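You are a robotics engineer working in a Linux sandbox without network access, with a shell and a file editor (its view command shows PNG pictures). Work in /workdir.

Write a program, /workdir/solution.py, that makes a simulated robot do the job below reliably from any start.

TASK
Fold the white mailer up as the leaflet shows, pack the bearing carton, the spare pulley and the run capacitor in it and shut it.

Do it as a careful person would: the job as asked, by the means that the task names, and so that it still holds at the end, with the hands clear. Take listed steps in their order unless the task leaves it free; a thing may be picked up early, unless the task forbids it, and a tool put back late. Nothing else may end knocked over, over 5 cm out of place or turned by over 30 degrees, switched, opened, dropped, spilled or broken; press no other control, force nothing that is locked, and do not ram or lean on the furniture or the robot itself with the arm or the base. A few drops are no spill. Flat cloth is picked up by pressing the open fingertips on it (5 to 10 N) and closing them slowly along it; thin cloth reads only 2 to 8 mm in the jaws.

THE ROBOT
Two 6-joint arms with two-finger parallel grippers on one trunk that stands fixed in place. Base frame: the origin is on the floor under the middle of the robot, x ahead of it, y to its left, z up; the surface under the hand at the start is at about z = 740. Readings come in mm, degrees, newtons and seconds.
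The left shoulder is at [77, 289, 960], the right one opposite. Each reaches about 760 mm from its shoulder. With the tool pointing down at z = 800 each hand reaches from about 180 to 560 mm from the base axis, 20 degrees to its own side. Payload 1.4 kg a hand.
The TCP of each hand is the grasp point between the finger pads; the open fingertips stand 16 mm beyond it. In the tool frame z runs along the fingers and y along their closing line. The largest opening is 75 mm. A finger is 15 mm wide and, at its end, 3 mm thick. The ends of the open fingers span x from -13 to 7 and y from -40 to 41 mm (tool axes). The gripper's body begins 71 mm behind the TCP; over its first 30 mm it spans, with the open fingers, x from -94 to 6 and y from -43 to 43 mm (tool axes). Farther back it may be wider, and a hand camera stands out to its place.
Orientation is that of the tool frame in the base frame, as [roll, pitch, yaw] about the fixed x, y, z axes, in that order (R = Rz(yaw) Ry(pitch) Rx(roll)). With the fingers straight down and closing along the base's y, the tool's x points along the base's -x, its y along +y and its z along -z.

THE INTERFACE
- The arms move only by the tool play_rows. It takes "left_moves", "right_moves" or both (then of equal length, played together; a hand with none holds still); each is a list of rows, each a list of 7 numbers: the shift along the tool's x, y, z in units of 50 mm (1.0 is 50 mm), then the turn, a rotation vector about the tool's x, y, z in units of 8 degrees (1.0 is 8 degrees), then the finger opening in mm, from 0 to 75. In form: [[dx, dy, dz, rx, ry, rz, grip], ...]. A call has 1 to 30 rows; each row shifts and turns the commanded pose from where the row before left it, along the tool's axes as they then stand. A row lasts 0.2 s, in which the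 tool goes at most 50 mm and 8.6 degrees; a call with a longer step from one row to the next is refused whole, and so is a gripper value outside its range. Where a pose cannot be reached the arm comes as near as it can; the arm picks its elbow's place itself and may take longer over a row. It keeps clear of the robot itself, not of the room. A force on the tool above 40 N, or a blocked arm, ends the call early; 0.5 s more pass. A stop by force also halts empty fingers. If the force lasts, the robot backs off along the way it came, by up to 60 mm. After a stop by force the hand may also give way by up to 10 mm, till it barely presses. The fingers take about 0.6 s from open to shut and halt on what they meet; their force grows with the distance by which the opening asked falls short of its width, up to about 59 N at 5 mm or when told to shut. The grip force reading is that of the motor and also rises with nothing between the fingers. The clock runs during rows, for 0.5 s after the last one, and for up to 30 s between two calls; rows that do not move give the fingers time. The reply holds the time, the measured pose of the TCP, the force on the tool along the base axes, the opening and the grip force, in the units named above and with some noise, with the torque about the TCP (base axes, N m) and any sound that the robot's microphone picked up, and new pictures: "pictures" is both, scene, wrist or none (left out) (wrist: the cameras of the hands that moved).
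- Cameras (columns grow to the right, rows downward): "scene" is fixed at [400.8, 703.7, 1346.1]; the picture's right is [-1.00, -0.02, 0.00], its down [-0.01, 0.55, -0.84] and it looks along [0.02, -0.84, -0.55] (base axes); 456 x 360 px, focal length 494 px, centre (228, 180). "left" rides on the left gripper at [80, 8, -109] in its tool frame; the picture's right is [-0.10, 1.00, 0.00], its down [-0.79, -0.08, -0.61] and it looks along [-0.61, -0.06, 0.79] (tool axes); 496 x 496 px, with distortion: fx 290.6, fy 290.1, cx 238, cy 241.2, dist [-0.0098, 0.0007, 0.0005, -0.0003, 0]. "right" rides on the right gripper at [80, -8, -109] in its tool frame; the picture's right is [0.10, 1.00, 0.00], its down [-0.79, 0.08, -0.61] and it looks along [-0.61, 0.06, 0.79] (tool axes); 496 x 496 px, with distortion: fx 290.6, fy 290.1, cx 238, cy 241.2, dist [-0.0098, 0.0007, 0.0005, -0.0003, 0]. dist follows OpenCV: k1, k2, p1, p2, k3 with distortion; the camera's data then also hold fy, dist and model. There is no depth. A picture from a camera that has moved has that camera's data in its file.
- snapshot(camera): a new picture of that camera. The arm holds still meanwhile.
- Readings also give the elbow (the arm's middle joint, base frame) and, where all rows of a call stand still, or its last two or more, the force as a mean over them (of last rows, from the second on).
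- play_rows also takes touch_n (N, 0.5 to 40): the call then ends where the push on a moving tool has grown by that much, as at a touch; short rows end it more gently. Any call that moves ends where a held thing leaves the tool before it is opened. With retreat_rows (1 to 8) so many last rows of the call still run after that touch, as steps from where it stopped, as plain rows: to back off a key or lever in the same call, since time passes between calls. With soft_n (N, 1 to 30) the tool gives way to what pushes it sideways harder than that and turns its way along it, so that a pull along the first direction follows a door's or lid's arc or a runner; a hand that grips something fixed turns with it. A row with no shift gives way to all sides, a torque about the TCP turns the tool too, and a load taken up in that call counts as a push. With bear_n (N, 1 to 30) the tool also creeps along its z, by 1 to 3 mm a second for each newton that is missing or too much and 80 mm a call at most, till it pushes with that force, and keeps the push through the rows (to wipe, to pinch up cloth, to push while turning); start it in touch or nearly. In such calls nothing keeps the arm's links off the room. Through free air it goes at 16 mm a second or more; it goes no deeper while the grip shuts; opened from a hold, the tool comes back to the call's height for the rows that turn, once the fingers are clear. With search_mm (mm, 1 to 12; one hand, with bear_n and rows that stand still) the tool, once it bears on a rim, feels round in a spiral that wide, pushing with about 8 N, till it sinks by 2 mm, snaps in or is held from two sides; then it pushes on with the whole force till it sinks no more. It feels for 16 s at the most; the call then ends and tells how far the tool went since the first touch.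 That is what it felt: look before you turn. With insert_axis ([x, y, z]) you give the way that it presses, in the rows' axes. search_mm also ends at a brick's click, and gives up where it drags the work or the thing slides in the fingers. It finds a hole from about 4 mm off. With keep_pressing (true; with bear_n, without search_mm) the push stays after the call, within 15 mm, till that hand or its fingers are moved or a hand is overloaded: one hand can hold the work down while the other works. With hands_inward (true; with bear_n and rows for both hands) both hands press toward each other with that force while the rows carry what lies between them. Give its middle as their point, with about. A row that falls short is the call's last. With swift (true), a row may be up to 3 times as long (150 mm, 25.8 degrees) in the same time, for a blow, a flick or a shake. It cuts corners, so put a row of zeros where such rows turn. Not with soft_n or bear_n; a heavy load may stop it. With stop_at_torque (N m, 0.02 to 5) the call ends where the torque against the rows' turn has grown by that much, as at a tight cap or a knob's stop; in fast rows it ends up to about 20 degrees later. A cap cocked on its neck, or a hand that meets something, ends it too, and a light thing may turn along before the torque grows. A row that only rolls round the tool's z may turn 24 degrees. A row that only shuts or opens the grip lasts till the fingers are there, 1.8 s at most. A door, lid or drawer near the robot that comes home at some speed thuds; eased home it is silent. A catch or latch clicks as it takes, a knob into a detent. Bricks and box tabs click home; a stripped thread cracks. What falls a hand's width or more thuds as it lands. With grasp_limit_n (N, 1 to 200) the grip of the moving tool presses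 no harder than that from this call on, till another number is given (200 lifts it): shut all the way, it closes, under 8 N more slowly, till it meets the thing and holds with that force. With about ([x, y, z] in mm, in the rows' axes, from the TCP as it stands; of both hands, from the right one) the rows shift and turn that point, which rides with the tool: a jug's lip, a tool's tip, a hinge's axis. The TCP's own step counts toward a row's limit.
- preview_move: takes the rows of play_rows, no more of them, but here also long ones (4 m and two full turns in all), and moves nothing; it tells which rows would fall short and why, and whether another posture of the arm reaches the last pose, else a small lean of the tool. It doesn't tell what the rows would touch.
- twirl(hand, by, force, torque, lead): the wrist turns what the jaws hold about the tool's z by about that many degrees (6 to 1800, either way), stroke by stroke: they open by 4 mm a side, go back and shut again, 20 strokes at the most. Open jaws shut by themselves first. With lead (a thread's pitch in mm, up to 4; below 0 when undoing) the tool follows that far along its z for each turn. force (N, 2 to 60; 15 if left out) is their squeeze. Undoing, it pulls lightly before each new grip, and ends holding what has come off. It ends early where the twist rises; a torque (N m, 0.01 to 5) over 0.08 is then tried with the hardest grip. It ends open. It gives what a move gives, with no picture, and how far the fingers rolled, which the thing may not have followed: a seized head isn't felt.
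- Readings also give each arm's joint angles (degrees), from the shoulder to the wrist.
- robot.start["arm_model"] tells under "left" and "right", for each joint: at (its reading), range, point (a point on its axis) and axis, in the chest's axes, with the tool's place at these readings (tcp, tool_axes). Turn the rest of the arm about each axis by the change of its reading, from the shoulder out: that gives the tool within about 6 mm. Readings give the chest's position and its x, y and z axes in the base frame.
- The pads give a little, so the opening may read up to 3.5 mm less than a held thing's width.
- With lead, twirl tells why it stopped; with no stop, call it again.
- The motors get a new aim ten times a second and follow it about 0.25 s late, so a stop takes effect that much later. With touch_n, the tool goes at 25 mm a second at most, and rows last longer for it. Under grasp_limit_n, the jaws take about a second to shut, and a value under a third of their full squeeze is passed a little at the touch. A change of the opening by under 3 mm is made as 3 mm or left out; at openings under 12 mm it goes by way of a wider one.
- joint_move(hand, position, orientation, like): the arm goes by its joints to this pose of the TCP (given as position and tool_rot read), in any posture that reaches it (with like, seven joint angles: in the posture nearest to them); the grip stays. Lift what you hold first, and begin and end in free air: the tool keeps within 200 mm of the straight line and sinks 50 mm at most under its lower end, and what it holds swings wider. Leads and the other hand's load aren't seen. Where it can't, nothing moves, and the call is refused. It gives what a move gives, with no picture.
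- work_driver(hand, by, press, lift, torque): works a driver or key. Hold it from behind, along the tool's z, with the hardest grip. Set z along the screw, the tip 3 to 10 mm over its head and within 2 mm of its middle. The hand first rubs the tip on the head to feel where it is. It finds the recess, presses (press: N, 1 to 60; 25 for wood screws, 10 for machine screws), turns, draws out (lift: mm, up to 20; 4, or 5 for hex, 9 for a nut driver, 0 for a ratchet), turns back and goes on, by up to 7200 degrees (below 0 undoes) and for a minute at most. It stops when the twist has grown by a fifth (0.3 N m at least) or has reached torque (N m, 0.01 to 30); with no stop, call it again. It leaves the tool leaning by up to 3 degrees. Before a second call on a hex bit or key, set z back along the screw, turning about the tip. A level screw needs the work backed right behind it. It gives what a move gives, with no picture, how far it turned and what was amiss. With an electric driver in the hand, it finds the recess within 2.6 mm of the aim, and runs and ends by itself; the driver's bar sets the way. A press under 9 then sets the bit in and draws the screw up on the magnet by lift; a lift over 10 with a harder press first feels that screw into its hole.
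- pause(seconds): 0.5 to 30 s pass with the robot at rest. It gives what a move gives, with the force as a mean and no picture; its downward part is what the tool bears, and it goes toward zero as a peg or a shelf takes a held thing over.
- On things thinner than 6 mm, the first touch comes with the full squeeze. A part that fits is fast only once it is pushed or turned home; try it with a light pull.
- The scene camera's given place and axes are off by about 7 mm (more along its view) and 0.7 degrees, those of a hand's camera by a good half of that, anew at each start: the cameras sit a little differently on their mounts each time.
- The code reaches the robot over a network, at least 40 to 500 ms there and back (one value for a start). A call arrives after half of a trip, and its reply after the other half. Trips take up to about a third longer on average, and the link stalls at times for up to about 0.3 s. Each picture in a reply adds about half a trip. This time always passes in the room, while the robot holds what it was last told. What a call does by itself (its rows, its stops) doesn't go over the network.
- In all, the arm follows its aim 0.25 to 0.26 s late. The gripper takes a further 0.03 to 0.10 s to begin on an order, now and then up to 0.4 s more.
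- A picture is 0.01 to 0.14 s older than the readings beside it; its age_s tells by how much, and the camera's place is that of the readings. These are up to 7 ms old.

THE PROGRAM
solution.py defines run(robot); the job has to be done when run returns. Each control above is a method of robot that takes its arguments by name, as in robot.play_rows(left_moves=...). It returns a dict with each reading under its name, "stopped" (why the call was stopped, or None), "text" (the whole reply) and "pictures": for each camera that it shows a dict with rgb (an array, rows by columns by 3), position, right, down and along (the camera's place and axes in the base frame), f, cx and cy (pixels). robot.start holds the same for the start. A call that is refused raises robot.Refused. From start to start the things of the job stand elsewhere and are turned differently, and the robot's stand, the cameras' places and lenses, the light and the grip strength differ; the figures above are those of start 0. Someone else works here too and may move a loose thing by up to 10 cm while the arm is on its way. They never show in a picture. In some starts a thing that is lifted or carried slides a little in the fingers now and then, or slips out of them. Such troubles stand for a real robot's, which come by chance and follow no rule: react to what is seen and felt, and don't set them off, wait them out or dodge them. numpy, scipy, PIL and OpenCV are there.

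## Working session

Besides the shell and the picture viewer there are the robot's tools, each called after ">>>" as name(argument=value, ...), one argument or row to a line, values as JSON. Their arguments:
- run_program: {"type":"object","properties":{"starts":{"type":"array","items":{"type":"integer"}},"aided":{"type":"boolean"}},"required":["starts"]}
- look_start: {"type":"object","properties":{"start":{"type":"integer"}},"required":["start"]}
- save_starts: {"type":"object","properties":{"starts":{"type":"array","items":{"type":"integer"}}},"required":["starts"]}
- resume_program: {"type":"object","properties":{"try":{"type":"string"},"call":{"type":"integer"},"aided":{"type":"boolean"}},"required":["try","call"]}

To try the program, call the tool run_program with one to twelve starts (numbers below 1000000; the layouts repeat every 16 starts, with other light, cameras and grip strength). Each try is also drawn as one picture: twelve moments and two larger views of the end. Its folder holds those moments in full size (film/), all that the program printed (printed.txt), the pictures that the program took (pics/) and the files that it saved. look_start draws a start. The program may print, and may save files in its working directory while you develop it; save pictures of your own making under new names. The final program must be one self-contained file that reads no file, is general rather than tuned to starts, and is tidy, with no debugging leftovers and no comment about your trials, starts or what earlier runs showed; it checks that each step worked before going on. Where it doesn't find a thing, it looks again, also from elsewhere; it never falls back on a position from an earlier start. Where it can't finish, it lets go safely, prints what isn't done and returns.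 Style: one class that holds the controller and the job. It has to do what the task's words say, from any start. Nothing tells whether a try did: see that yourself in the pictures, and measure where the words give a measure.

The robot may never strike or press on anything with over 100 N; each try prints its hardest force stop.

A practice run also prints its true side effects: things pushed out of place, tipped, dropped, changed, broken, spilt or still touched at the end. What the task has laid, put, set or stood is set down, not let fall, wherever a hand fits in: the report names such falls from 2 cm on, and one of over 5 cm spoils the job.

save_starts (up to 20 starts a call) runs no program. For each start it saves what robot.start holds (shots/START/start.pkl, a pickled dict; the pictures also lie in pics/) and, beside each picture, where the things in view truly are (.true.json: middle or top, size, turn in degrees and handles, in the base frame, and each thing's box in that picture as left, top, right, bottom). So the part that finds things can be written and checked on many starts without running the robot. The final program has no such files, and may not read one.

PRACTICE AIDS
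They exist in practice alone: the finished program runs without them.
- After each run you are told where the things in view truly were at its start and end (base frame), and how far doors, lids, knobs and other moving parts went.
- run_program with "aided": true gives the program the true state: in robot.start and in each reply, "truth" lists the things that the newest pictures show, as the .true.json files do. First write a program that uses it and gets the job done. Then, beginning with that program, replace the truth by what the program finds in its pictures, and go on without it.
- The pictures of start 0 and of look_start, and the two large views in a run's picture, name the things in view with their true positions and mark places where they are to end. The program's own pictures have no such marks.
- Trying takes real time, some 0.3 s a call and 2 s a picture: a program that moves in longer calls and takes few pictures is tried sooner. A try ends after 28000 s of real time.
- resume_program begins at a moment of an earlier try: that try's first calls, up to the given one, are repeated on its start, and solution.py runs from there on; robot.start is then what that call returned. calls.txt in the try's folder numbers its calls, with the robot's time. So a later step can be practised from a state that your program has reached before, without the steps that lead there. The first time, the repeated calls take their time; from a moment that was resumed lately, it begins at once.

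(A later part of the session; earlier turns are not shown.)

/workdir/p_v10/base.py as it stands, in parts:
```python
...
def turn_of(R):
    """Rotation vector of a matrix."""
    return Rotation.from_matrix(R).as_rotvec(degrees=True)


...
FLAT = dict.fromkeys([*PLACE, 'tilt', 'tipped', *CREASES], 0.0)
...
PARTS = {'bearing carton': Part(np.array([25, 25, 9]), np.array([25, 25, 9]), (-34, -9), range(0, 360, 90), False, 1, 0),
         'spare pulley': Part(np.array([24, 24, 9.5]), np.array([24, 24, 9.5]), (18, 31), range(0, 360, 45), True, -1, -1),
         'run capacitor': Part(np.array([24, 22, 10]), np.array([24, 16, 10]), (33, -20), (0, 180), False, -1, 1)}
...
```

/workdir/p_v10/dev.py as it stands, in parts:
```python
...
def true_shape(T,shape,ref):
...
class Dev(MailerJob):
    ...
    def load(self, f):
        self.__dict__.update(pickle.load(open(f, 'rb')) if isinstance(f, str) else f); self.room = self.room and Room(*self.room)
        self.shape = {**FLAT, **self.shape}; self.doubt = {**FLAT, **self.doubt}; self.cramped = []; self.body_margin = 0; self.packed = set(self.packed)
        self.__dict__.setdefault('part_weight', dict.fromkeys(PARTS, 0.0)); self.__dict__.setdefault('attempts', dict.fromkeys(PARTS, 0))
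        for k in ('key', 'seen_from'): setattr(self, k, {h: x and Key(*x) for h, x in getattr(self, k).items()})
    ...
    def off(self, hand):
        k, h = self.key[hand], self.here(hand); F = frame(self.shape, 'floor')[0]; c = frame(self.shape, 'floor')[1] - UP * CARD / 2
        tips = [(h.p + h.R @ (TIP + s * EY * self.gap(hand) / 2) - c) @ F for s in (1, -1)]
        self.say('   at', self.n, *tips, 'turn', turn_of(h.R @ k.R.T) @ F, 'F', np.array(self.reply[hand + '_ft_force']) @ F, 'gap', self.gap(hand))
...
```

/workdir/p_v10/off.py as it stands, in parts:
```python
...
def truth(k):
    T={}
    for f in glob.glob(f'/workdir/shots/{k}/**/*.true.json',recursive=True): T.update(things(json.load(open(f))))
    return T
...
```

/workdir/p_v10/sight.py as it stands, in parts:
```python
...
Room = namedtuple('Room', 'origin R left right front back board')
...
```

View /workdir/w/v2.png

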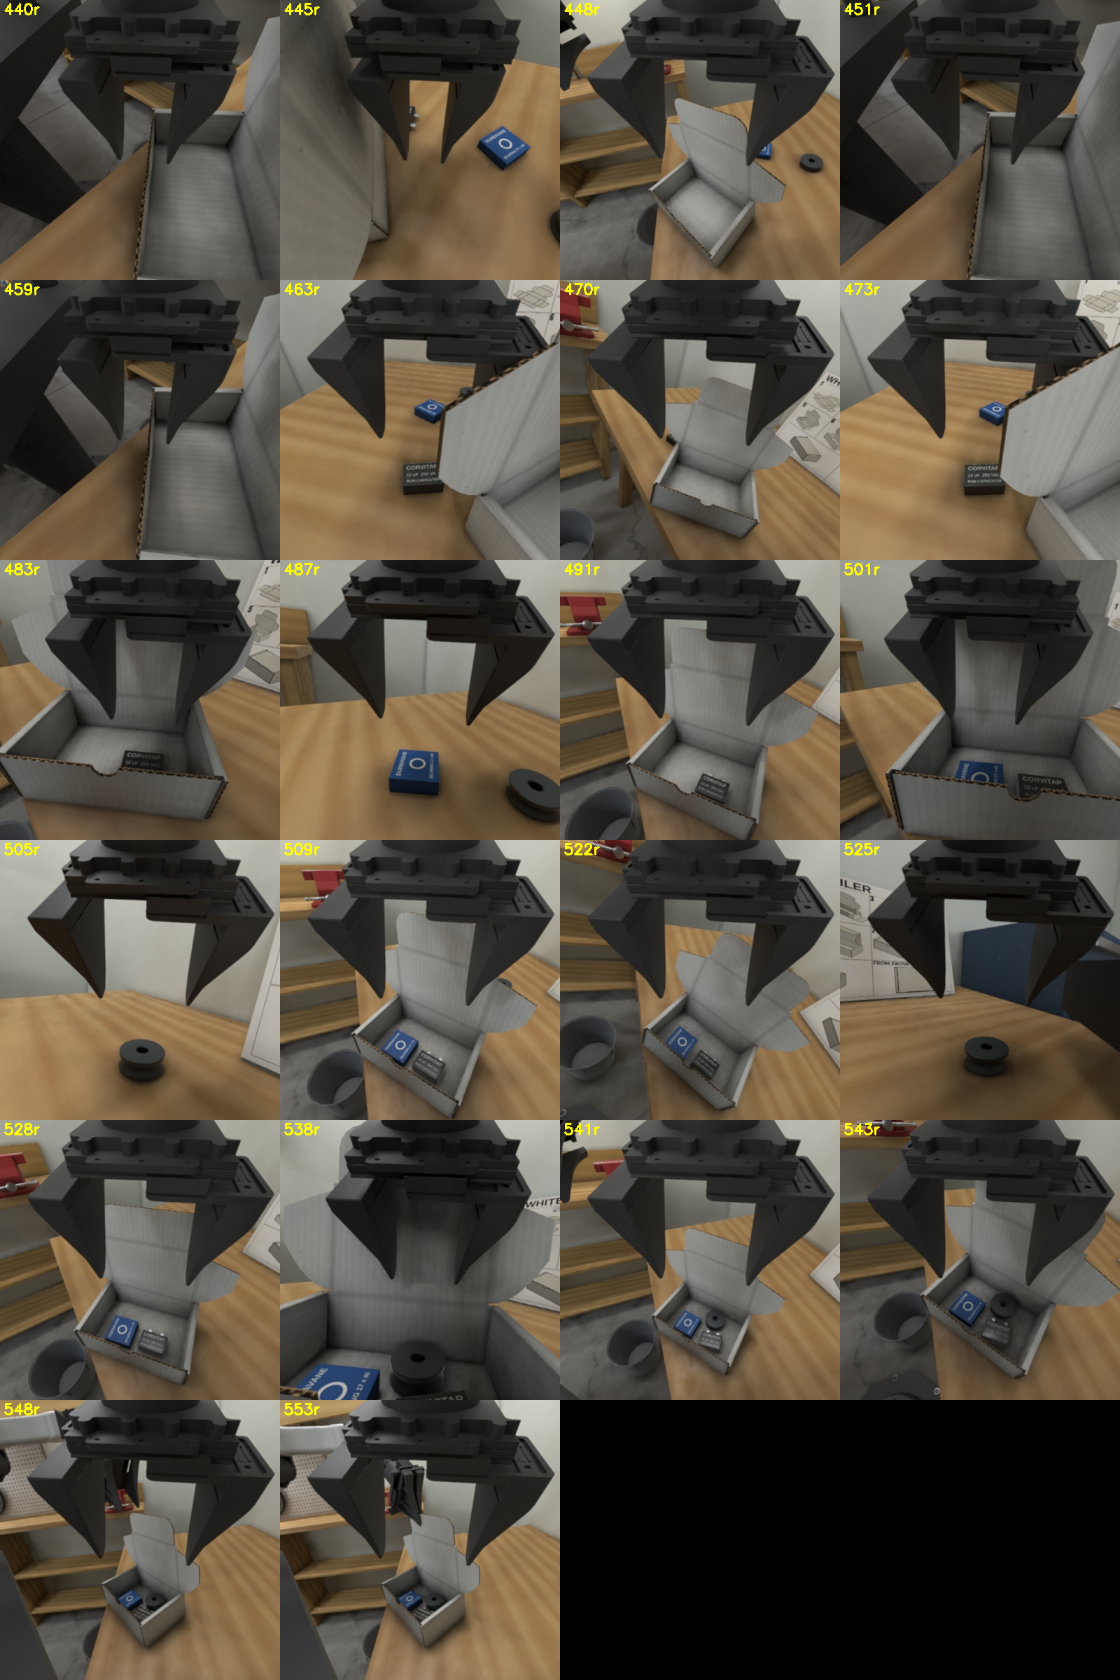

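```bash
cd /workdir; cat > w/t44.py <<'E'
exec(open('/workdir/p/off.py').read())
rooms=pickle.load(open('/workdir/w/rooms.pkl','rb'))
for k in range(16):
    r=Room(*rooms[k]); T=truth(k); s=true_shape(T,FLAT,(0,0,0)); corner=r.origin+r.R@(min(r.right,r.left+975),r.front,0)
    f=lambda p:((np.array(p,float)-corner)@r.R)[:2].round().astype(int)
    print(k,round(turn_of(r.R)[2]),'robot',f((0,0,0)),'box',f((s['x'],s['y'],0)),round(s['yaw']-turn_of(r.R)[2]),'parts',*[f(T[p]['centre']) for p in PARTS],'depth',r.back-r.front,'board',r.board-r.right)
E
python3 w/t44.py
```

```text
0 -137 robot [-193 -168] box [-373  187] 8 parts [-646   92] [-566  259] [-707  189] depth 495.0 board -535.0
1 -134 robot [-197 -233] box [-248  162] -4 parts [-610  154] [-460  280] [-600  340] depth 490.0 board -520.0
2 -136 robot [-325 -271] box [-313  198] 18 parts [-536  302] [-609  412] [-741  128] depth 505.0 board -525.0
3 -134 robot [-191 -234] box [-322  192] 14 parts [-710   82] [-589  348] [-592   58] depth 500.0 board -540.0
4 -90 robot [-230 -180] box [-297  137] 29 parts [-594  234] [-690  218] [-580  352] depth 435.0 board -515.0
5 -141 robot [-234 -136] box [-402  137] 13 parts [-618  284] [-592  366] [-709  189] depth 520.0 board -520.0
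6 -138 robot [-209 -219] box [-327  143] -20 parts [-543  395] [-629  261] [-630   81] depth 495.0 board -525.0
7 -134 robot [-189 -227] box [-313  178] -4 parts [-633  378] [-699  231] [-605  120] depth 510.0 board -615.0
8 -90 robot [-378 -234] box [-298  197] 34 parts [-642  150] [-574  365] [-554   49] depth 495.0 board -620.0
9 -138 robot [-198 -220] box [-312  142] -24 parts [-691  224] [-617  415] [-702  137] depth 490.0 board -525.0
10 -136 robot [-275 -225] box [-353  162] 21 parts [-613  420] [-774  142] [-672  204] depth 490.0 board -610.0
11 -131 robot [-273 -180] box [-327  173] 7 parts [-647  271] [-580  385] [-702  148] depth 495.0 board -555.0
12 -90 robot [-228 -178] box [-298   93] 29 parts [-638  182] [-526  255] [-682   99] depth 450.0 board -570.0
13 -134 robot [-187 -231] box [-308  207] -32 parts [-601   74] [-666  184] [-695   81] depth 495.0 board -540.0
14 -133 robot [-225 -183] box [-322  163] -21 parts [-562  146] [-642  364] [-586  283] depth 485.0 board -545.0
15 -90 robot [-228 -178] box [-312  108] 17 parts [-684  321] [-530  325] [-668  146] depth 450.0 board -560.0
```

```bash
cd /workdir && ls p w | head -120 && wc -l p/*.py solution_v10.py
```

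```text
p:
base.py
ctl.py
dev.py
job.py
look.py
mk.sh
mkfinal.sh
off.py
sight.py
x1.py
x2.py
x3.py
x4.py
x5.py
xall.py
xf.py

w:
all_left.png
all_right.png
all_scene.png
cal.pkl
cal0.py
cal1.py
cal2.py
cp.py
ctl.py
d0.txt
d1.txt
d13.txt
d14.txt
d15.txt
d3.txt
d4.txt
d7.txt
df.py
drags.py
dry.py
dryall.out
dryall.py
ds.py
e1.py
e10.py
e11.py
e12.py
e13.py
e14.py
e15.py
e2.py
e3.py
e4.py
e5.py
e6.py
e7.py
e8.py
e9.py
ears.py
far1.pkl
far3.pkl
fit0.py
fit1.py
k0.py
k1.py
kin.py
lay.py
lib.py
lib0.py
m.py
m1.txt
m2.txt
map.pkl
map.py
map2.py
mapE.py
mapF.py
mapL.py
mapS.py
mk.sh
o.sh
o2.py
o3.py
ortho.png
ortho.py
outline.pkl
rec1.pkl
rooms.pkl
s.sh
s0.png
show.py
t.py
t1.py
t10.py
t11.py
t12.py
t13.py
t14.py
t15.py
t16.py
t17.py
t18.py
t19.py
t2.py
t20.py
t21.py
t22.py
t23.py
t24.py
t25.py
t26.py
t27.py
t28.py
t29.py
t3.py
t30.py
t4.py
t40.py
t41.py
t42.py
t43.py
   343 p/base.py
   291 p/ctl.py
   131 p/dev.py
   847 p/job.py
   207 p/look.py
   114 p/off.py
   492 p/sight.py
    30 p/x1.py
     4 p/x2.py
     8 p/x3.py
    28 p/x4.py
    18 p/x5.py
     5 p/xall.py
    10 p/xf.py
  2173 solution_v10.py
  4701 total
```

```bash
cd /workdir && cat p/job.py
```

```text
    # ------------------------------------------------------------ folding a flap that lies on the table

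    def pinch_key(self, flap, flips, spot, pitch, r, z, roll, grip, press=0.0, share=0.0):
        """The jaws astride a crease: the inner fingertip r beyond it and z over the table, rolled inward.

        That finger presses the parent panel down; the outer one bears a share of the force.
        """
        panel = PANELS[flap]
        R, t = frame(self.shape, 'floor')
        (flip, side), out = flips, R @ panel.out
        crease = R @ (panel.hinge + side * spot * np.abs(cross(panel.out, UP))) + t - UP * CARD / 2
        tool = turn(cross(out, UP) * roll) @ axes(-UP, flip * out) @ turn(EY * pitch)
        tip = np.array([-3 - 7 * np.clip(pitch / 5, -1, 1), -flip * (grip / 2 + 3 * np.clip(roll / 10, 0, 1)), 16])
        key = key_at(crease + out * r + UP * z, tool, grip, -UP * press, tip)
        return key._replace(at=tip * (1, 1 - 2 * share, 1))

    def pinching(self, hand, flap):
        def make(flip, spot, pitch, top):
            return [self.pinch_key(flap, flip, spot, pitch, *pose) for pose in (
                (-20, 75, 2, OPEN), (-10, 3, -2, OPEN, 20), (-15, 3, 48, 55, 20), (-55, 3, 2, OPEN, 20), (-55, 3, top, 12, 20))]

        spots = (28, 35, 60) if flap == 'front' else (78, 85, 92)
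        flips = [(flip, side) for flip in (1, -1) for side in (1, -1)[:1 + (flap == 'front')]]
        return Move(hand, make, [spots, (-25, 0, 25), (36, 48, 48)], ('table', *PANELS), flips)

    def prise(self, hand, key, length, angle):
        """Pinch a low flap's edge against the anchored finger and roll the hand, which bends it up."""
        edge, height = length * cos(angle) + 1.5 * sin(angle), length * sin(angle)
        anchor, start, top = OPEN - edge - 4.5, np.interp(angle, (5, 15), (-2.3, 2)), 20 if angle < 3 else 48
        self.move(hand, [key(-anchor, height + 25, start, OPEN), key(-anchor, 4, start, OPEN),
                         key(-anchor, 3, start, OPEN, 20, 0.125 * (angle < 7))], hold=1)
        gap = self.squeeze(hand, 14)
        if gap > edge - 8:
            anchor, rise = max(gap - edge, 0), height - gap * sin(start)
            gaps = np.arange(5, gap + 0.1, 0.5)

            def rolled(a):
                reach = np.hypot(gaps * cos(a) - rise * sin(a) - anchor, gaps * sin(a) + rise * cos(a))
                return key(-anchor, 3, a, gaps[np.abs(reach - length).argmin()], 20)

            self.move(hand, [rolled(a) for a in (*np.linspace(start, top, 7)[1:], top, *np.linspace(top, min(top, 25), 4))])
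            start = 20
        self.let_go(hand, [key(-anchor, 3, start, OPEN, 20), key(-anchor, 6, start / 2, OPEN), key(-20, 75, 2, OPEN)])

    def close_over(self, hand, key, length, angle, top):
        """With one finger anchored, draw a raised flap up and over with the other, while the hand rolls up to an angle.

        The flap's edge sticks on the pad until it meets it steeply, so at first the hand rolls along with it.
        """
        anchor = min(OPEN - length * cos(angle) - 1.5 * sin(angle) - 4, length + 3)
        goal = min(163, 90 + top + asin((anchor * cos(top) - 3) / length) if anchor > 25 else 128)
        self.move(hand, [key(-anchor, length * sin(angle) + 20, 2, OPEN), key(-anchor, 4, 2, OPEN),
                         key(-anchor, 3, 2, OPEN, 20)], hold=1)
        rolls, keys = np.linspace(2, top, 9), []
        bends = np.minimum(asin(sin(angle) + anchor / length * sin(rolls)), max(angle, 65))
        for roll, b in (*zip(rolls, bends), *((top, b) for b in np.linspace(bends[-1], goal - top, 7)[1:])):
            beyond = length * cos(b) + 1.5 * sin(b) if b < 90 else (1.5 + anchor * sin(roll) * cos(b)) / sin(b)
            keys.append(key(-anchor, 3, roll, min(OPEN, anchor * cos(roll) + beyond + 1.5 * sin(roll)), 20))
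        self.move(hand, keys, hold=2, grasp_limit_n=20)
        self.let_go(hand, [key(-anchor, 3, top - 10, max(45, keys[-1].grip), 20), key(-anchor, 3, 10, OPEN, 20),
                           key(-anchor, 6, 2, OPEN), key(-anchor, 75, 2, OPEN), key(-20, 75, 2, OPEN)])

    def fold_lying(self, flap):
        """Bend a flap whose parent lies on the table farther up."""
        if flap != 'front':
            self.settle(EARS)
        elif self.easiest(lambda hand: self.pinching(hand, flap))[1] < 3:
            self.settle(FRONT)
        panel, move = PANELS[flap], self.easier(lambda hand: self.pinching(hand, flap))
        length = ((panel.outline - panel.hinge[:2]) @ panel.out[:2]).max()
        *stance, top = self.approach(move, flap)
        key, angle = partial(self.pinch_key, flap, *stance), max(self.shape[flap], 0)
        self.expect({flap: angle + 12 if angle < 27 else min(angle + 25, 82)}, 15)
        if angle < 27:
            self.prise(move.hand, key, length, angle)
        else:
            self.close_over(move.hand, key, length, angle, top)
        self.observe(move.hand, flap)

    # ------------------------------------------------------------ holding the card by its faces

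    def grip_key(self, panel, point, come, flip, grip, change={}, force=ZERO):
        """The fingertips on both faces of a panel; `come` is the side that they come from, as an angle in the blank."""
        R, t = frame(self.shaped(change), panel)
        return key_at(R @ (*point, 0) + t, axes(-R @ (cos(come), sin(come), 0), flip * R[:, 2]), grip, force, TIP, change)

    def take(self, move, *needed, thickness=CARD):
        """Shut the jaws on a panel at a move's second waypoint; returns the waypoints from that one on."""
        first, *keys = move.make(*self.approach(move, *needed))
        self.expect({}, 0)
        self.move(move.hand, [keys[0]._replace(grip=first.grip, force=ZERO)], hold=1)
        if not max(0.8, thickness - 4) < self.squeeze(move.hand, 200) < thickness + 3:
            raise Stuck(f'the {move.hand} hand did not catch the card')
        return keys

    def hold(self, move):
        """Take a panel, and keep it as a move's last waypoint has it while the other hand works."""
        keys = self.take(self.make_way(move))
        self.move(move.hand, keys[1:], hold=1)
        self.expect(keys[-1].change, 4)

    def leave(self, hand, opening=40):
        """Let a panel go and draw the hand back."""
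        key = self.key[hand]._replace(grip=opening, force=ZERO)
        self.let_go(hand, [self.key[hand]._replace(force=ZERO), key, key, backed(key, 55)], step=15)
        self.expect({}, 0)

    def overbending(self, hand):
        def make(flip, spot, slant, depth, ahead):
            keys = [self.grip_key('front', (spot, depth - 121.6), slant - 90, flip, 3, {'front': a}, -UP * push)
                    for a, push in np.linspace((self.shape['front'] + ahead, 1), (160, 3), 8)]
            aside = keys[0].R[:, 1] * flip * max(0, 63 * sin(ahead) - 27)
            astride = keys[0]._replace(p=keys[0].p - aside, grip=OPEN, force=ZERO, change={})
            return [backed(astride, 50), astride, *keys]

        return Move(hand, make, [(-60, 0, 60), (-50, 0, 50), (20, 30, 32), (0, 5, 42)], ('front',))

    def raise_front(self):
        """Prise the front wall up; once the fingers fit round it, overbend it so that it springs back upright."""
        _, room, move = self.easiest(self.overbending) if self.shape['front'] > 19 else (0, 0, None)
        if room < 2:
            if self.shape['front'] < 60:
                return self.fold_lying('front')
            self.settle(EARS)
            move = self.easiest(self.overbending)[2]
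        move = self.make_way(move)
        hand, (_, astride, *keys) = move.hand, move.make(*self.approach(move, 'front'))
        self.expect({'front': 75, 'left front ear': -5, 'right front ear': -5, **self.place()}, 15)
        self.move(hand, [astride], hold=1)
        self.move(hand, keys[:1], grasp_limit_n=200)
        if not 0.8 < self.squeeze(hand, 200) < 9:
            raise Stuck('the front wall was not caught')
        self.move(hand, keys[1:], hold=2)
        self.move(hand, [key for key in keys[::-1] if key.change['front'] > 78])
        self.leave(hand)
        self.observe(hand, 'front')

    def lifting(self, hand, goals):
        s, ear = SIDE[hand], f'{hand} back ear'

        def make(flip, slant, end, goal):
            start = self.shape['back'] * (1 - self.shape['tipped']), self.shape[ear], 3
            keys = [self.grip_key(ear, (s * (120 - slant / 12), 82 + slant / 6), 90 - s * (90 - slant), flip, 3,
                                  {'back': a, ear: e, 'tipped': 0}, -UP * push)
                    for a, e, push in np.linspace(start, (goal, end, 4), 7)]
            return [backed(keys[0], 55)._replace(grip=48, change={}), *keys]

        return Move(hand, make, [(-20, 0.8 * self.shape['back'] + 10, 80), (76, 86, 90), goals], (ear,))

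    def tilt_back(self):
        """Turn the back wall up by one of its folded ears, so far that the lid's weight does not tip the mailer over."""
        self.settle(EARS)
        if self.shape['back'] <= 34 or self.shape['tipped']:
            self.bend_back(self.easier(self.tilting))

    def tilting(self, hand):
        return self.lifting(hand, (70 if self.shape['back'] < 20 else 88, 95, 95))

    def bend_back(self, move):
        hand, keys = move.hand, self.take(move, *move.touch)
        self.move(hand, keys[1:], hold=2)
        self.move(hand, [key for key in keys[::-1] if key.change['back'] > 0.45 * keys[-1].change['back']], again=2)
        self.expect({**keys[-1].change, 'back': 40}, 12)
        self.leave(hand)
        self.expect({'back': 36, **self.place()}, 14)
        self.observe(hand, 'back', *move.touch)

    def raise_back(self, hand):
        """Turn the tilted back wall upright by its ear, and keep holding it."""
        keys = self.take(self.make_way(self.lifting(hand, (90, 90, 90))), 'back', f'{hand} back ear')
        self.move(hand, keys[1:], hold=2)
        self.expect(keys[-1].change, 6)
        self.steady(hand)

    def holding_front(self, hand):
        s = SIDE[hand]

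        def make(flip, spot, slant):
            first, held = (self.grip_key('front', (s * spot, -97), s * slant - 90, flip, *rest)
                           for rest in ((48,), (3, {'front': 86}, -UP * 8)))
            return [backed(first, 55), first, held]

        return Move(hand, make, [(20, 55, 65), (-10, 25, 50)], ('front',))

    def steady(self, hand, press=8.0, **change):
        """With the hand that holds the mailer, press it down, and tilt it or lean its back wall."""
        key, (R0, t0), (R1, t1) = self.key[hand], frame(self.shape, 'back'), frame(self.shaped(change), 'back')
        self.move(hand, [key._replace(p=R1 @ R0.T @ (key.p - t0) + t1, R=R1 @ R0.T @ key.R, force=-UP * press)], hold=1)
        self.shape.update(change)

    def sliding(self, hand, place):
        def make(flip, spot, slant):
            keys = [self.grip_key('front', (spot, -97), slant - 90, flip, 3, dict(zip(PLACE, p), front=self.shape['front'] + 2))
                    for p in np.linspace(self.spot(), place, 5)]
            return [backed(keys[0], 55)._replace(grip=48), *keys]

        return Move(hand, make, [(-60, 0, 60), (-45, 0, 45)], ('front',))

    def slide(self, place):
        """Slide the mailer to a place, or halfway, by its front wall or, where that does not stand, with a fingertip on it.

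        Returns whether there was room to.
        """
        panel = 'back' if self.shape['tipped'] else 'floor' if self.shape['front'] < 60 else 'front'
        for goal in (place, (place + self.spot()) / 2):
            point = self.on(panel, (*PANELS[panel].outline.mean(0), CARD / 2), dict(zip(PLACE, goal)))
            _, room, move = self.easiest(lambda hand: self.sliding(hand, goal) if panel == 'front' else self.dragging(hand, panel, point))
            if room > 0:
                break
        else:
            return False
        if panel == 'front':
            self.move(move.hand, self.take(self.make_way(move), 'front')[1:], step=10, hold=2)
            self.catch_up(move.hand)
            self.leave(move.hand)
        else:
            self.draw_along(self.make_way(move))
        self.expect(dict(zip(PLACE, goal)), 12)
        self.observe(move.hand)
        return True

    def way_gaps(self, stage, places, points):
        """Gaps (places by points) that the mailer leaves on its way to each place, and there the fingers beside it."""
        cells = grid(UP * (TABLE + 8), np.eye(3), 400, 5)
        card = panel_gaps(self.shaped(dict.fromkeys(PLACE, 0.0)), cells.reshape(-1, 3)).min(0).reshape(cells.shape[:2])
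        busy = np.minimum(card, np.hypot(np.abs(cells[..., 0]) - stage.spot[0], cells[..., 1] - stage.spot[1]) - 25)
        gaps = []
        for t in np.linspace(1, 0.125, 8):
            x, y, yaw = (t * places + (1 - t) * self.spot()).T[..., None]
            local = (points @ (1, 1j, 0) - x - 1j * y) * np.exp(-1j * np.radians(yaw))
            gaps.append(look_up(card if t < 1 else busy, np.stack([local.real, local.imag], -1) / 5 + 80, 999) + 8 * (t < 1))
        return np.min(gaps, 0)

    def work_place(self, stage, immovable):
        """The best place for a stage of the work, which may be the present one, and the parts that are in the way."""
        room, here = self.room, self.spot()
        places = np.vstack([here, np.mgrid[300:450:8, -330:300:15, -168:-40:4].reshape(3, -1).T])
        if self.shape['front'] < 60 or self.shape['tipped']:
            places[:, 2] = here[2]
        misses = np.array([places, places * (1, -1, -1) - (0, 0, 180)]) - stage.place
        misses[..., [0, 2]] -= misses[..., [2, 1]] * stage.skew
        cost = np.sum((misses / stage.slack) ** 2, 2).min(0)
        cost[1:] += 2.5 + np.linalg.norm((places[1:] - here) * (1, 1, 3), axis=1) / 250

        def in_room(points):
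            spots = places[:, :2] @ (1, 1j) + np.exp(1j * np.radians(places[:, 2])) * (np.array(points) @ (1, 1j))[:, None]
            spots = (spots - room.origin @ (1, 1j, 0)) / (room.R[:, 0] @ (1, 1j, 0))
            return spots.real, spots.imag

        Rs, ts = frames(self.shaped(dict.fromkeys(PLACE, 0.0)))
        corners = np.vstack([panel.outline @ R[:, :2].T + t for R, t, panel in zip(Rs, ts, PANELS.values())])
        corners = corners[cv2.convexHull(corners[:, :2].astype('f4'), returnPoints=False).ravel()]
        x, y = in_room(corners[:, :2])
        y = y - 0.2 * (corners[:, 2:] - TABLE)
        x[:, 0] = y[:, 0] = 0
        wrist = in_room([(stage.wrist, 0)])
        beyond = [x - room.right, np.minimum(y - room.back - 2, np.maximum(x - room.board + 20, y - room.back - 150)),
                  room.front - in_room(PANELS['floor'].outline)[1], (wrist[0] + 45 - room.right) / 2, (wrist[1] + 35 - room.back) / 2]
        cost += sum(np.maximum(distance.max(0) / 4, 0) ** 2 for distance in beyond)
        parts = [part for part in PARTS if part in self.blocks]
        hit = self.way_gaps(stage, places, np.reshape([self.blocks[part][0] for part in parts], (-1, 3))) < 40
< truncated lines 263-575 >
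... part, goal, lift=2):
        """Taking a part by one end, with the fingers leaning, and moving it low over the table or the mailer's floor."""
        model = PARTS[part]

        def make(flip, pitch, twist, short):
            centre, R, _ = self.lying(part)
            across = R @ turn(UP * (flip + twist)) @ EX
            pick = self.part_key(centre - UP * model.half[2] + cross(UP, across) * short, across, pitch, opening)
            put = pick._replace(p=pick.p + (goal - centre) * (1, 1, 0))
            held = [backed(key, 0, up)._replace(grip=2 * model.half[0]) for key, up in ((pick, lift), (put, lift), (put, 1))]
            return [backed(pick, 20, 65), pick, *held, put, backed(put, 20, 65)]

        if part in self.packed:
            opening, ranges = 2 * model.half[0] + 12, [(-5, 15, 35), (-5, 0, 5), (-14, -5, 5)]
            return Move(hand, make, ranges, (part, 'floor', 'table'), (0, 180))
        opening, ranges = OPEN, [(0, 35, 52), (-24, 0, 24), (0, 0, 7 if model.round else model.body[1] - 3)]
        return Move(hand, make, ranges, (part, 'table'), range(0, 360, 45 if model.round else 90))

    def fetch(self, move, part):
        _, _, *held, put, last = self.pick_up(move, part, 2 * PARTS[part].body[1])
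        self.move(move.hand, held, hold=1)
        self.let_go(move.hand, [put, put, last], step=15)
        return move.hand

    def drag(self, part, goal, least=-np.inf):
        """Move a part with a fingertip, or else between the jaws and over what is in its way, if there is so much room to."""
        free, top = self.free_lines(part, goal[None], 0)[0], goal + UP * PARTS[part].half[2]
        ways = [(lambda hand: self.dragging(hand, part, top), self.draw_along),
                (lambda hand: self.fetching(hand, part, goal, 2 if free else HOP), partial(self.fetch, part=part)),
                (lambda hand: self.dragging(hand, part, top, True), self.draw_along)]
        found = []
        for build, do in ways if free else ways[1:2]:
            found.append((*self.easiest(build)[1:], do))
            if found[-1][0] >= 3:
                break
        room, move, do = max(found, key=lambda way: way[0])
        if room < least:
            return False
        hand = do(self.make_way(move))
        self.blocks[part], self.part_weight[part], self.attempts[part] = (goal, *self.blocks[part][1:]), 0.0, 0
        self.cramped = [(move, place) for move, place in self.cramped if part not in move.touch]
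        self.observe(hand)
        return True

    def lying(self, part):
        if part not in self.blocks:
            raise Stuck(f'the {part} is not where it was')
        return self.blocks[part]

    def part_gaps(self, part, points):
        """Distances from the card and, for points near the table, from the other parts."""
        others = np.array([self.blocks[name][0] for name in PARTS if name in self.blocks and name != part] + [ZERO])
        beside = np.where(points[:, 2] < TABLE + 25, cdist(points, others).min(1) - 32, np.inf)
        return np.minimum(beside, panel_gaps(self.shape, points).min(0))

    def free_lines(self, part, spots, lift):
        """Whether a part, lifted so high, can go straight to each of the spots."""
        start = self.lying(part)[0] + UP * lift
        need = min(36, self.part_gaps(part, start[None])[0])
        return np.all([self.part_gaps(part, start + (spots + UP * lift - start) * t) > need for t in np.linspace(0.1, 0.9, 9)], 0)

    def free_spots(self, part, stage, place):
        """Spots to which a part can be moved, out of the mailer's way to a place; the handiest and safest first."""
        room, start = self.room, self.lying(part)[0]
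        spots = grid(start, room.R, 360, 15).reshape(-1, 3)
        x, y, _ = ((spots - room.origin) @ room.R).T
        edge, way = np.min([x - room.left, room.right - x, y - room.front, room.back - y], 0), np.linalg.norm(spots - start, axis=1)
        free = (edge > 43) & (way > 25) & (self.part_gaps(part, spots) > 55) & (self.way_gaps(stage, place[None], spots)[0] > 58)
        spots, edge, way = spots[free], edge[free], way[free]
        cost = way + 3 * np.array([max(reach(spot), 500) for spot in spots]) + 2 * np.maximum(70 - edge, 0)
        cost += 3 * np.maximum(280 - np.hypot(*(spots - place)[:, :2].T), 0) * (stage in (FRONT, EARS))
        cost += np.where(self.free_lines(part, spots, 0), 0, np.where(self.free_lines(part, spots, HOP), 220, np.inf))
        found = []
        for farthest in (np.inf, np.inf, np.inf, np.inf, 200, 100):
            cost[way > farthest] = np.inf
            if np.isfinite(cost).any():
                found.append(spots[cost.argmin()])
                cost[np.linalg.norm(spots - found[-1], axis=1) < 50] = np.inf
        return found

    def pack(self):
        """Put the nearest part in the mailer; where no hand can take it, or three attempts have failed, first draw it elsewhere."""
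        def build(hand):
            return self.carrying(hand, part)

        self.settle(LID)
        part = min(sorted(set(PARTS) - self.packed), key=lambda name: reach(self.blocks[name][0]) if name in self.blocks else np.inf)
        block = self.lying(part)
        if panel_gaps(self.shape, block[0][None])[INDEX['floor'], 0] < 14:
            self.packed.add(part)
            del self.blocks[part]
            return
        _, room, move = self.easiest(build)
        self.attempts[part] += 1
        if room > 2 and self.attempts[part] % 4:
            return self.carry(self.make_way(move), part)
        tried = []
        for spot in self.free_spots(part, LID, self.spot()):
            if not tried or min(tried)[0][1] < 3:
                self.blocks[part] = spot, *block[1:]
                tried.append((self.easiest(build)[:2], tuple(spot)))
        self.blocks[part] = block
        if not any(self.drag(part, np.array(spot), least) for least in (0, -np.inf) for _, spot in sorted(tried)):
            raise Stuck(f'there is no free place for the {part}')

    def all_inside(self):
        """Look into the mailer, and shift a part that is in the way of the lid's flaps.

        A part that is not seen in it, but is on the table, counts as not packed.
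        """
        for _ in range(3):
            seen = self.look_inside()
            if not any(self.shift_inside(part, x, y) for part, (x, y) in seen.items()
                       if abs(x) > 52 or y - PARTS[part].body[1] < -49):
                break
        self.packed = set(seen)
        self.search()
        self.packed = set(PARTS) - set(self.blocks)
        return len(self.packed) == len(PARTS)

    def shift_inside(self, part, x, y):
        """Shift a packed part away from the walls; returns whether there was room to."""
        model = PARTS[part]
        height = CARD / 2 + model.half[2]
        goal = self.on('floor', (np.clip(x, -42, 42), max(y, model.body[1] - 41), height))
        self.blocks[part] = self.on('floor', (x, y, height)), frame(self.shape, 'floor')[0], model.half
        try:
            _, room, move = self.easiest(lambda hand: self.fetching(hand, part, goal))
            if room > 1:
                self.expect({}, 0)
                self.observe(self.fetch(self.make_way(move), part))
        finally:
            del self.blocks[part]
        return room > 1

    # ------------------------------------------------------------ the lid

    def holding_lid(self, hand, bend=0):
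        """Taking the upright lid by its tuck flap, and bending that forward by an angle."""
        s = SIDE[hand]

        def make(flip, spot, slant, back):
            now = self.shape['lid'], self.shape['tuck']
            keys = [self.grip_key('tuck', (s * spot, 268), 90 - s * slant, flip, 3, {'lid': a, 'tuck': b})
                    for a, b in (np.linspace(now, (back, bend), 6) if bend else [now, (0, 0)])]
            return [backed(keys[0], 55)._replace(grip=48), *keys]

        return Move(hand, make, [(-20, 25, 50), (-30, 20, 90), (-8, 0, 10)], ('tuck',))

    def fork_key(self, flip, spot, nod, lid, tuck, far, push, pinch=False):
        """The front finger on the tuck flap, so far from its crease; the rear finger behind the lid, or pinching it."""
        floor, change = frame(self.shape, 'floor')[0], {'lid': lid, 'tuck': tuck}
        on_tuck = self.on('tuck', (spot, 237 + far, -1.5), change)
        line = (self.on('lid', (spot, 201, -1.5), change) - on_tuck) @ floor
        lean, grip = (np.degrees(np.arctan2(line[2], line[1])), np.linalg.norm(line)) if pinch else (0, OPEN)
        tool = axes(floor @ (sin(nod), sin(lean) * cos(nod), -cos(lean) * cos(nod)), floor @ (0, cos(lean), sin(lean)) * flip)
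        force = -UP if pinch else frame(self.shaped(change), 'tuck')[0][:, 2]
        return key_at(on_tuck, tool, grip, force * push, TIP - (8 * np.clip(nod / 10, -1, 1) * flip, flip * grip / 2, 0), change)

    def tucking(self, hand, shut):
        """Pushing the tuck flap down with a fingertip; to shut, also pinching it to the lid, steering it in and pressing.

        The lid stays nearly upright during the push; else the mailer would slide away.
        """
        def make(flip, spot, nod):
            lid, tuck = self.shape['lid'], self.shape['tuck']
            upright = self.fork_key(flip, spot, nod, lid, tuck, 35, 0)
            press = [key_at(self.on('lid', (spot, 203, -1.5), {'lid': a}), upright.R, OPEN, -UP * push, upright.at * (1, -1, 1),
                            {'lid': a, 'tuck': 180 - a}) for a, push in ((76, 3), (90, 5), (90, 12))]
            if lid > 70:
                return [backed(press[0], 0, 30), *press, backed(press[-1], 0, 80)]
            give_way = max(12 - lid, 4)
            keys = [self.fork_key(flip, spot, nod, lid + give_way * a, tuck + (110 - tuck) * b, 35 if shut else far, push)
                    for a, b, far, push in ((0, 0, 46, 0.5), (0.5, 0.25, 46, 1.5), (0.85, 0.5, 46, 2.5), (1, 0.75, 44, 3), (1, 1, 42, 3))]
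            hover = keys[0]._replace(p=keys[0].p - unit(keys[0].force) * 28 + UP * 5, force=ZERO)
            if not shut:
                return [hover, *keys, *keys[-2:0:-1], hover]
            keys += [self.fork_key(flip, spot, nod, a, b, 35, 3, True)._replace(touch=('front',))
                     for a, b in ((max(lid + give_way + 4, 26), 113), (46, 115), (61, 116), (75, 112))]
            return [hover, *keys, *press, backed(press[-1], 0, 80)]

        return Move(hand, make, [(-35, 0, 35), (-45, 0, 45)], ('tuck', 'lid'))

    def shut_lid(self):
        """Fold the wings in, bend the tuck flap, and bring the lid down with the flap inside the front wall."""
        if self.shape['lid'] < 10:
            self.settle(LID)
        for side in HANDS[::-1]:
            if self.shape[f'{side} wing'] < 86 and self.shape['lid'] < 45:
                return self.fold_round(side, f'{side} wing')
        shut = self.shape['tuck'] > 53
        _, room, move = self.easiest(lambda hand: self.tucking(hand, shut))
        if self.shape['lid'] <= 70 and (self.shape['tuck'] < 30 or (room < 0 and self.shape['lid'] >= 10)):
            move = self.easier(lambda hand: self.holding_lid(hand, 90))
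            keys = self.take(move, 'lid', 'tuck')
            self.move(move.hand, keys[1:], hold=2)
            self.move(move.hand, [key for key in keys[::-1] if key.change['tuck'] >= 35])
            self.expect(self.key[move.hand].change, 12)
            self.leave(move.hand)
        else:
            keys = move.make(*self.approach(self.make_way(move), *self.lid_creases()))
            self.expect({'lid': 80, 'tuck': 90} if shut else {'lid': self.shape['lid'] + 3, 'tuck': self.shape['tuck'] + 10}, 30 if shut else 12)
            for key in keys[1:]:
                self.move(move.hand, [key], hold=1, grasp_limit_n=200)
        self.observe(move.hand, *self.lid_creases())

    def lid_creases(self):
        """The creases that tell how far the lid is; a tuck flap that is inside cannot be seen."""
        return ('lid',) if self.shape['lid'] > 70 else ('lid', 'tuck')

    # ------------------------------------------------------------ the job

    def hands_off(self):
        """Let go of whatever is held and draw both hands back from the card."""
        for hand in HANDS:
            if self.squeezing[hand] or self.clearance(hand, self.key[hand], NOTHING) < 5:
                self.leave(hand, max(40, min(OPEN, self.gap(hand) + 10)))
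        self.shape['tilt'] = 0.0
        if not self.latched and self.shape['back'] > 60:
            self.expect({'back': 50}, 18)

    def repeat(self, what, done, step, tries):
        """Do a step until it is seen to be done; after any trouble, let go and look afresh."""
        why, self.cramped, unsure = 'it does not stay', [], False
        for _ in range(tries):
            try:
                if unsure:
                    self.look_afresh()
                    unsure = False
                if done():
                    return
                step()
            except TROUBLES as trouble:
                why, unsure = trouble, True
                self.trouble(what, trouble)
        if not done():
            raise Stuck(f'could not {what}: {why}')

    def look_afresh(self):
        self.hands_off()
        self.expect(self.place(), 15)
        hand = min(HANDS, key=lambda hand: np.linalg.norm(self.key[hand].p - self.middle()))
        self.watch(OTHER[hand])
        self.go_look(hand, self.middle() + UP * 30, self.random.uniform(15, 40), self.random.uniform(-25, 25), 0, 380)
        self.observe(hand)

    def trouble(self, what, trouble):
        print(f'Trying again to {what}: {trouble}.')

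    def work(self):
        self.repeat('raise the front wall', lambda: self.shape['front'] > 82.5, self.raise_front, 22)
        for side in HANDS:
            self.repeat(f'fold the {side} back ear', lambda: self.shape[f'{side} back ear'] > 79,
                        lambda: self.fold_lying(f'{side} back ear'), 20)
        self.repeat('tilt the back wall up', lambda: self.shape['back'] > 34 and not self.shape['tipped'], self.tilt_back, 7)
        self.repeat('make the first side wall', lambda: len(self.latched) > 0, self.first_side, 11)
        self.repeat('make the second side wall', lambda: len(self.latched) > 1, self.second_side, 7)
        self.repeat('pack the parts', lambda: len(self.packed) == len(PARTS) and self.all_inside(), self.pack, 24)
        self.repeat('shut the lid', lambda: self.shape['lid'] > 85, self.shut_lid, 15)

    def run(self):
        try:
            self.survey()
            self.work()
            print('The mailer is folded, packed and shut.')
        except TROUBLES as trouble:
            print(f'Not done: {trouble}.  Packed so far: {", ".join(sorted(self.packed)) or "nothing"}; the mailer is not shut.')
        try:
            self.hands_off()
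            for hand in HANDS:
                self.watch(hand)
        except Stuck as trouble:
            print(f'The hands are not quite clear: {trouble}.')
```

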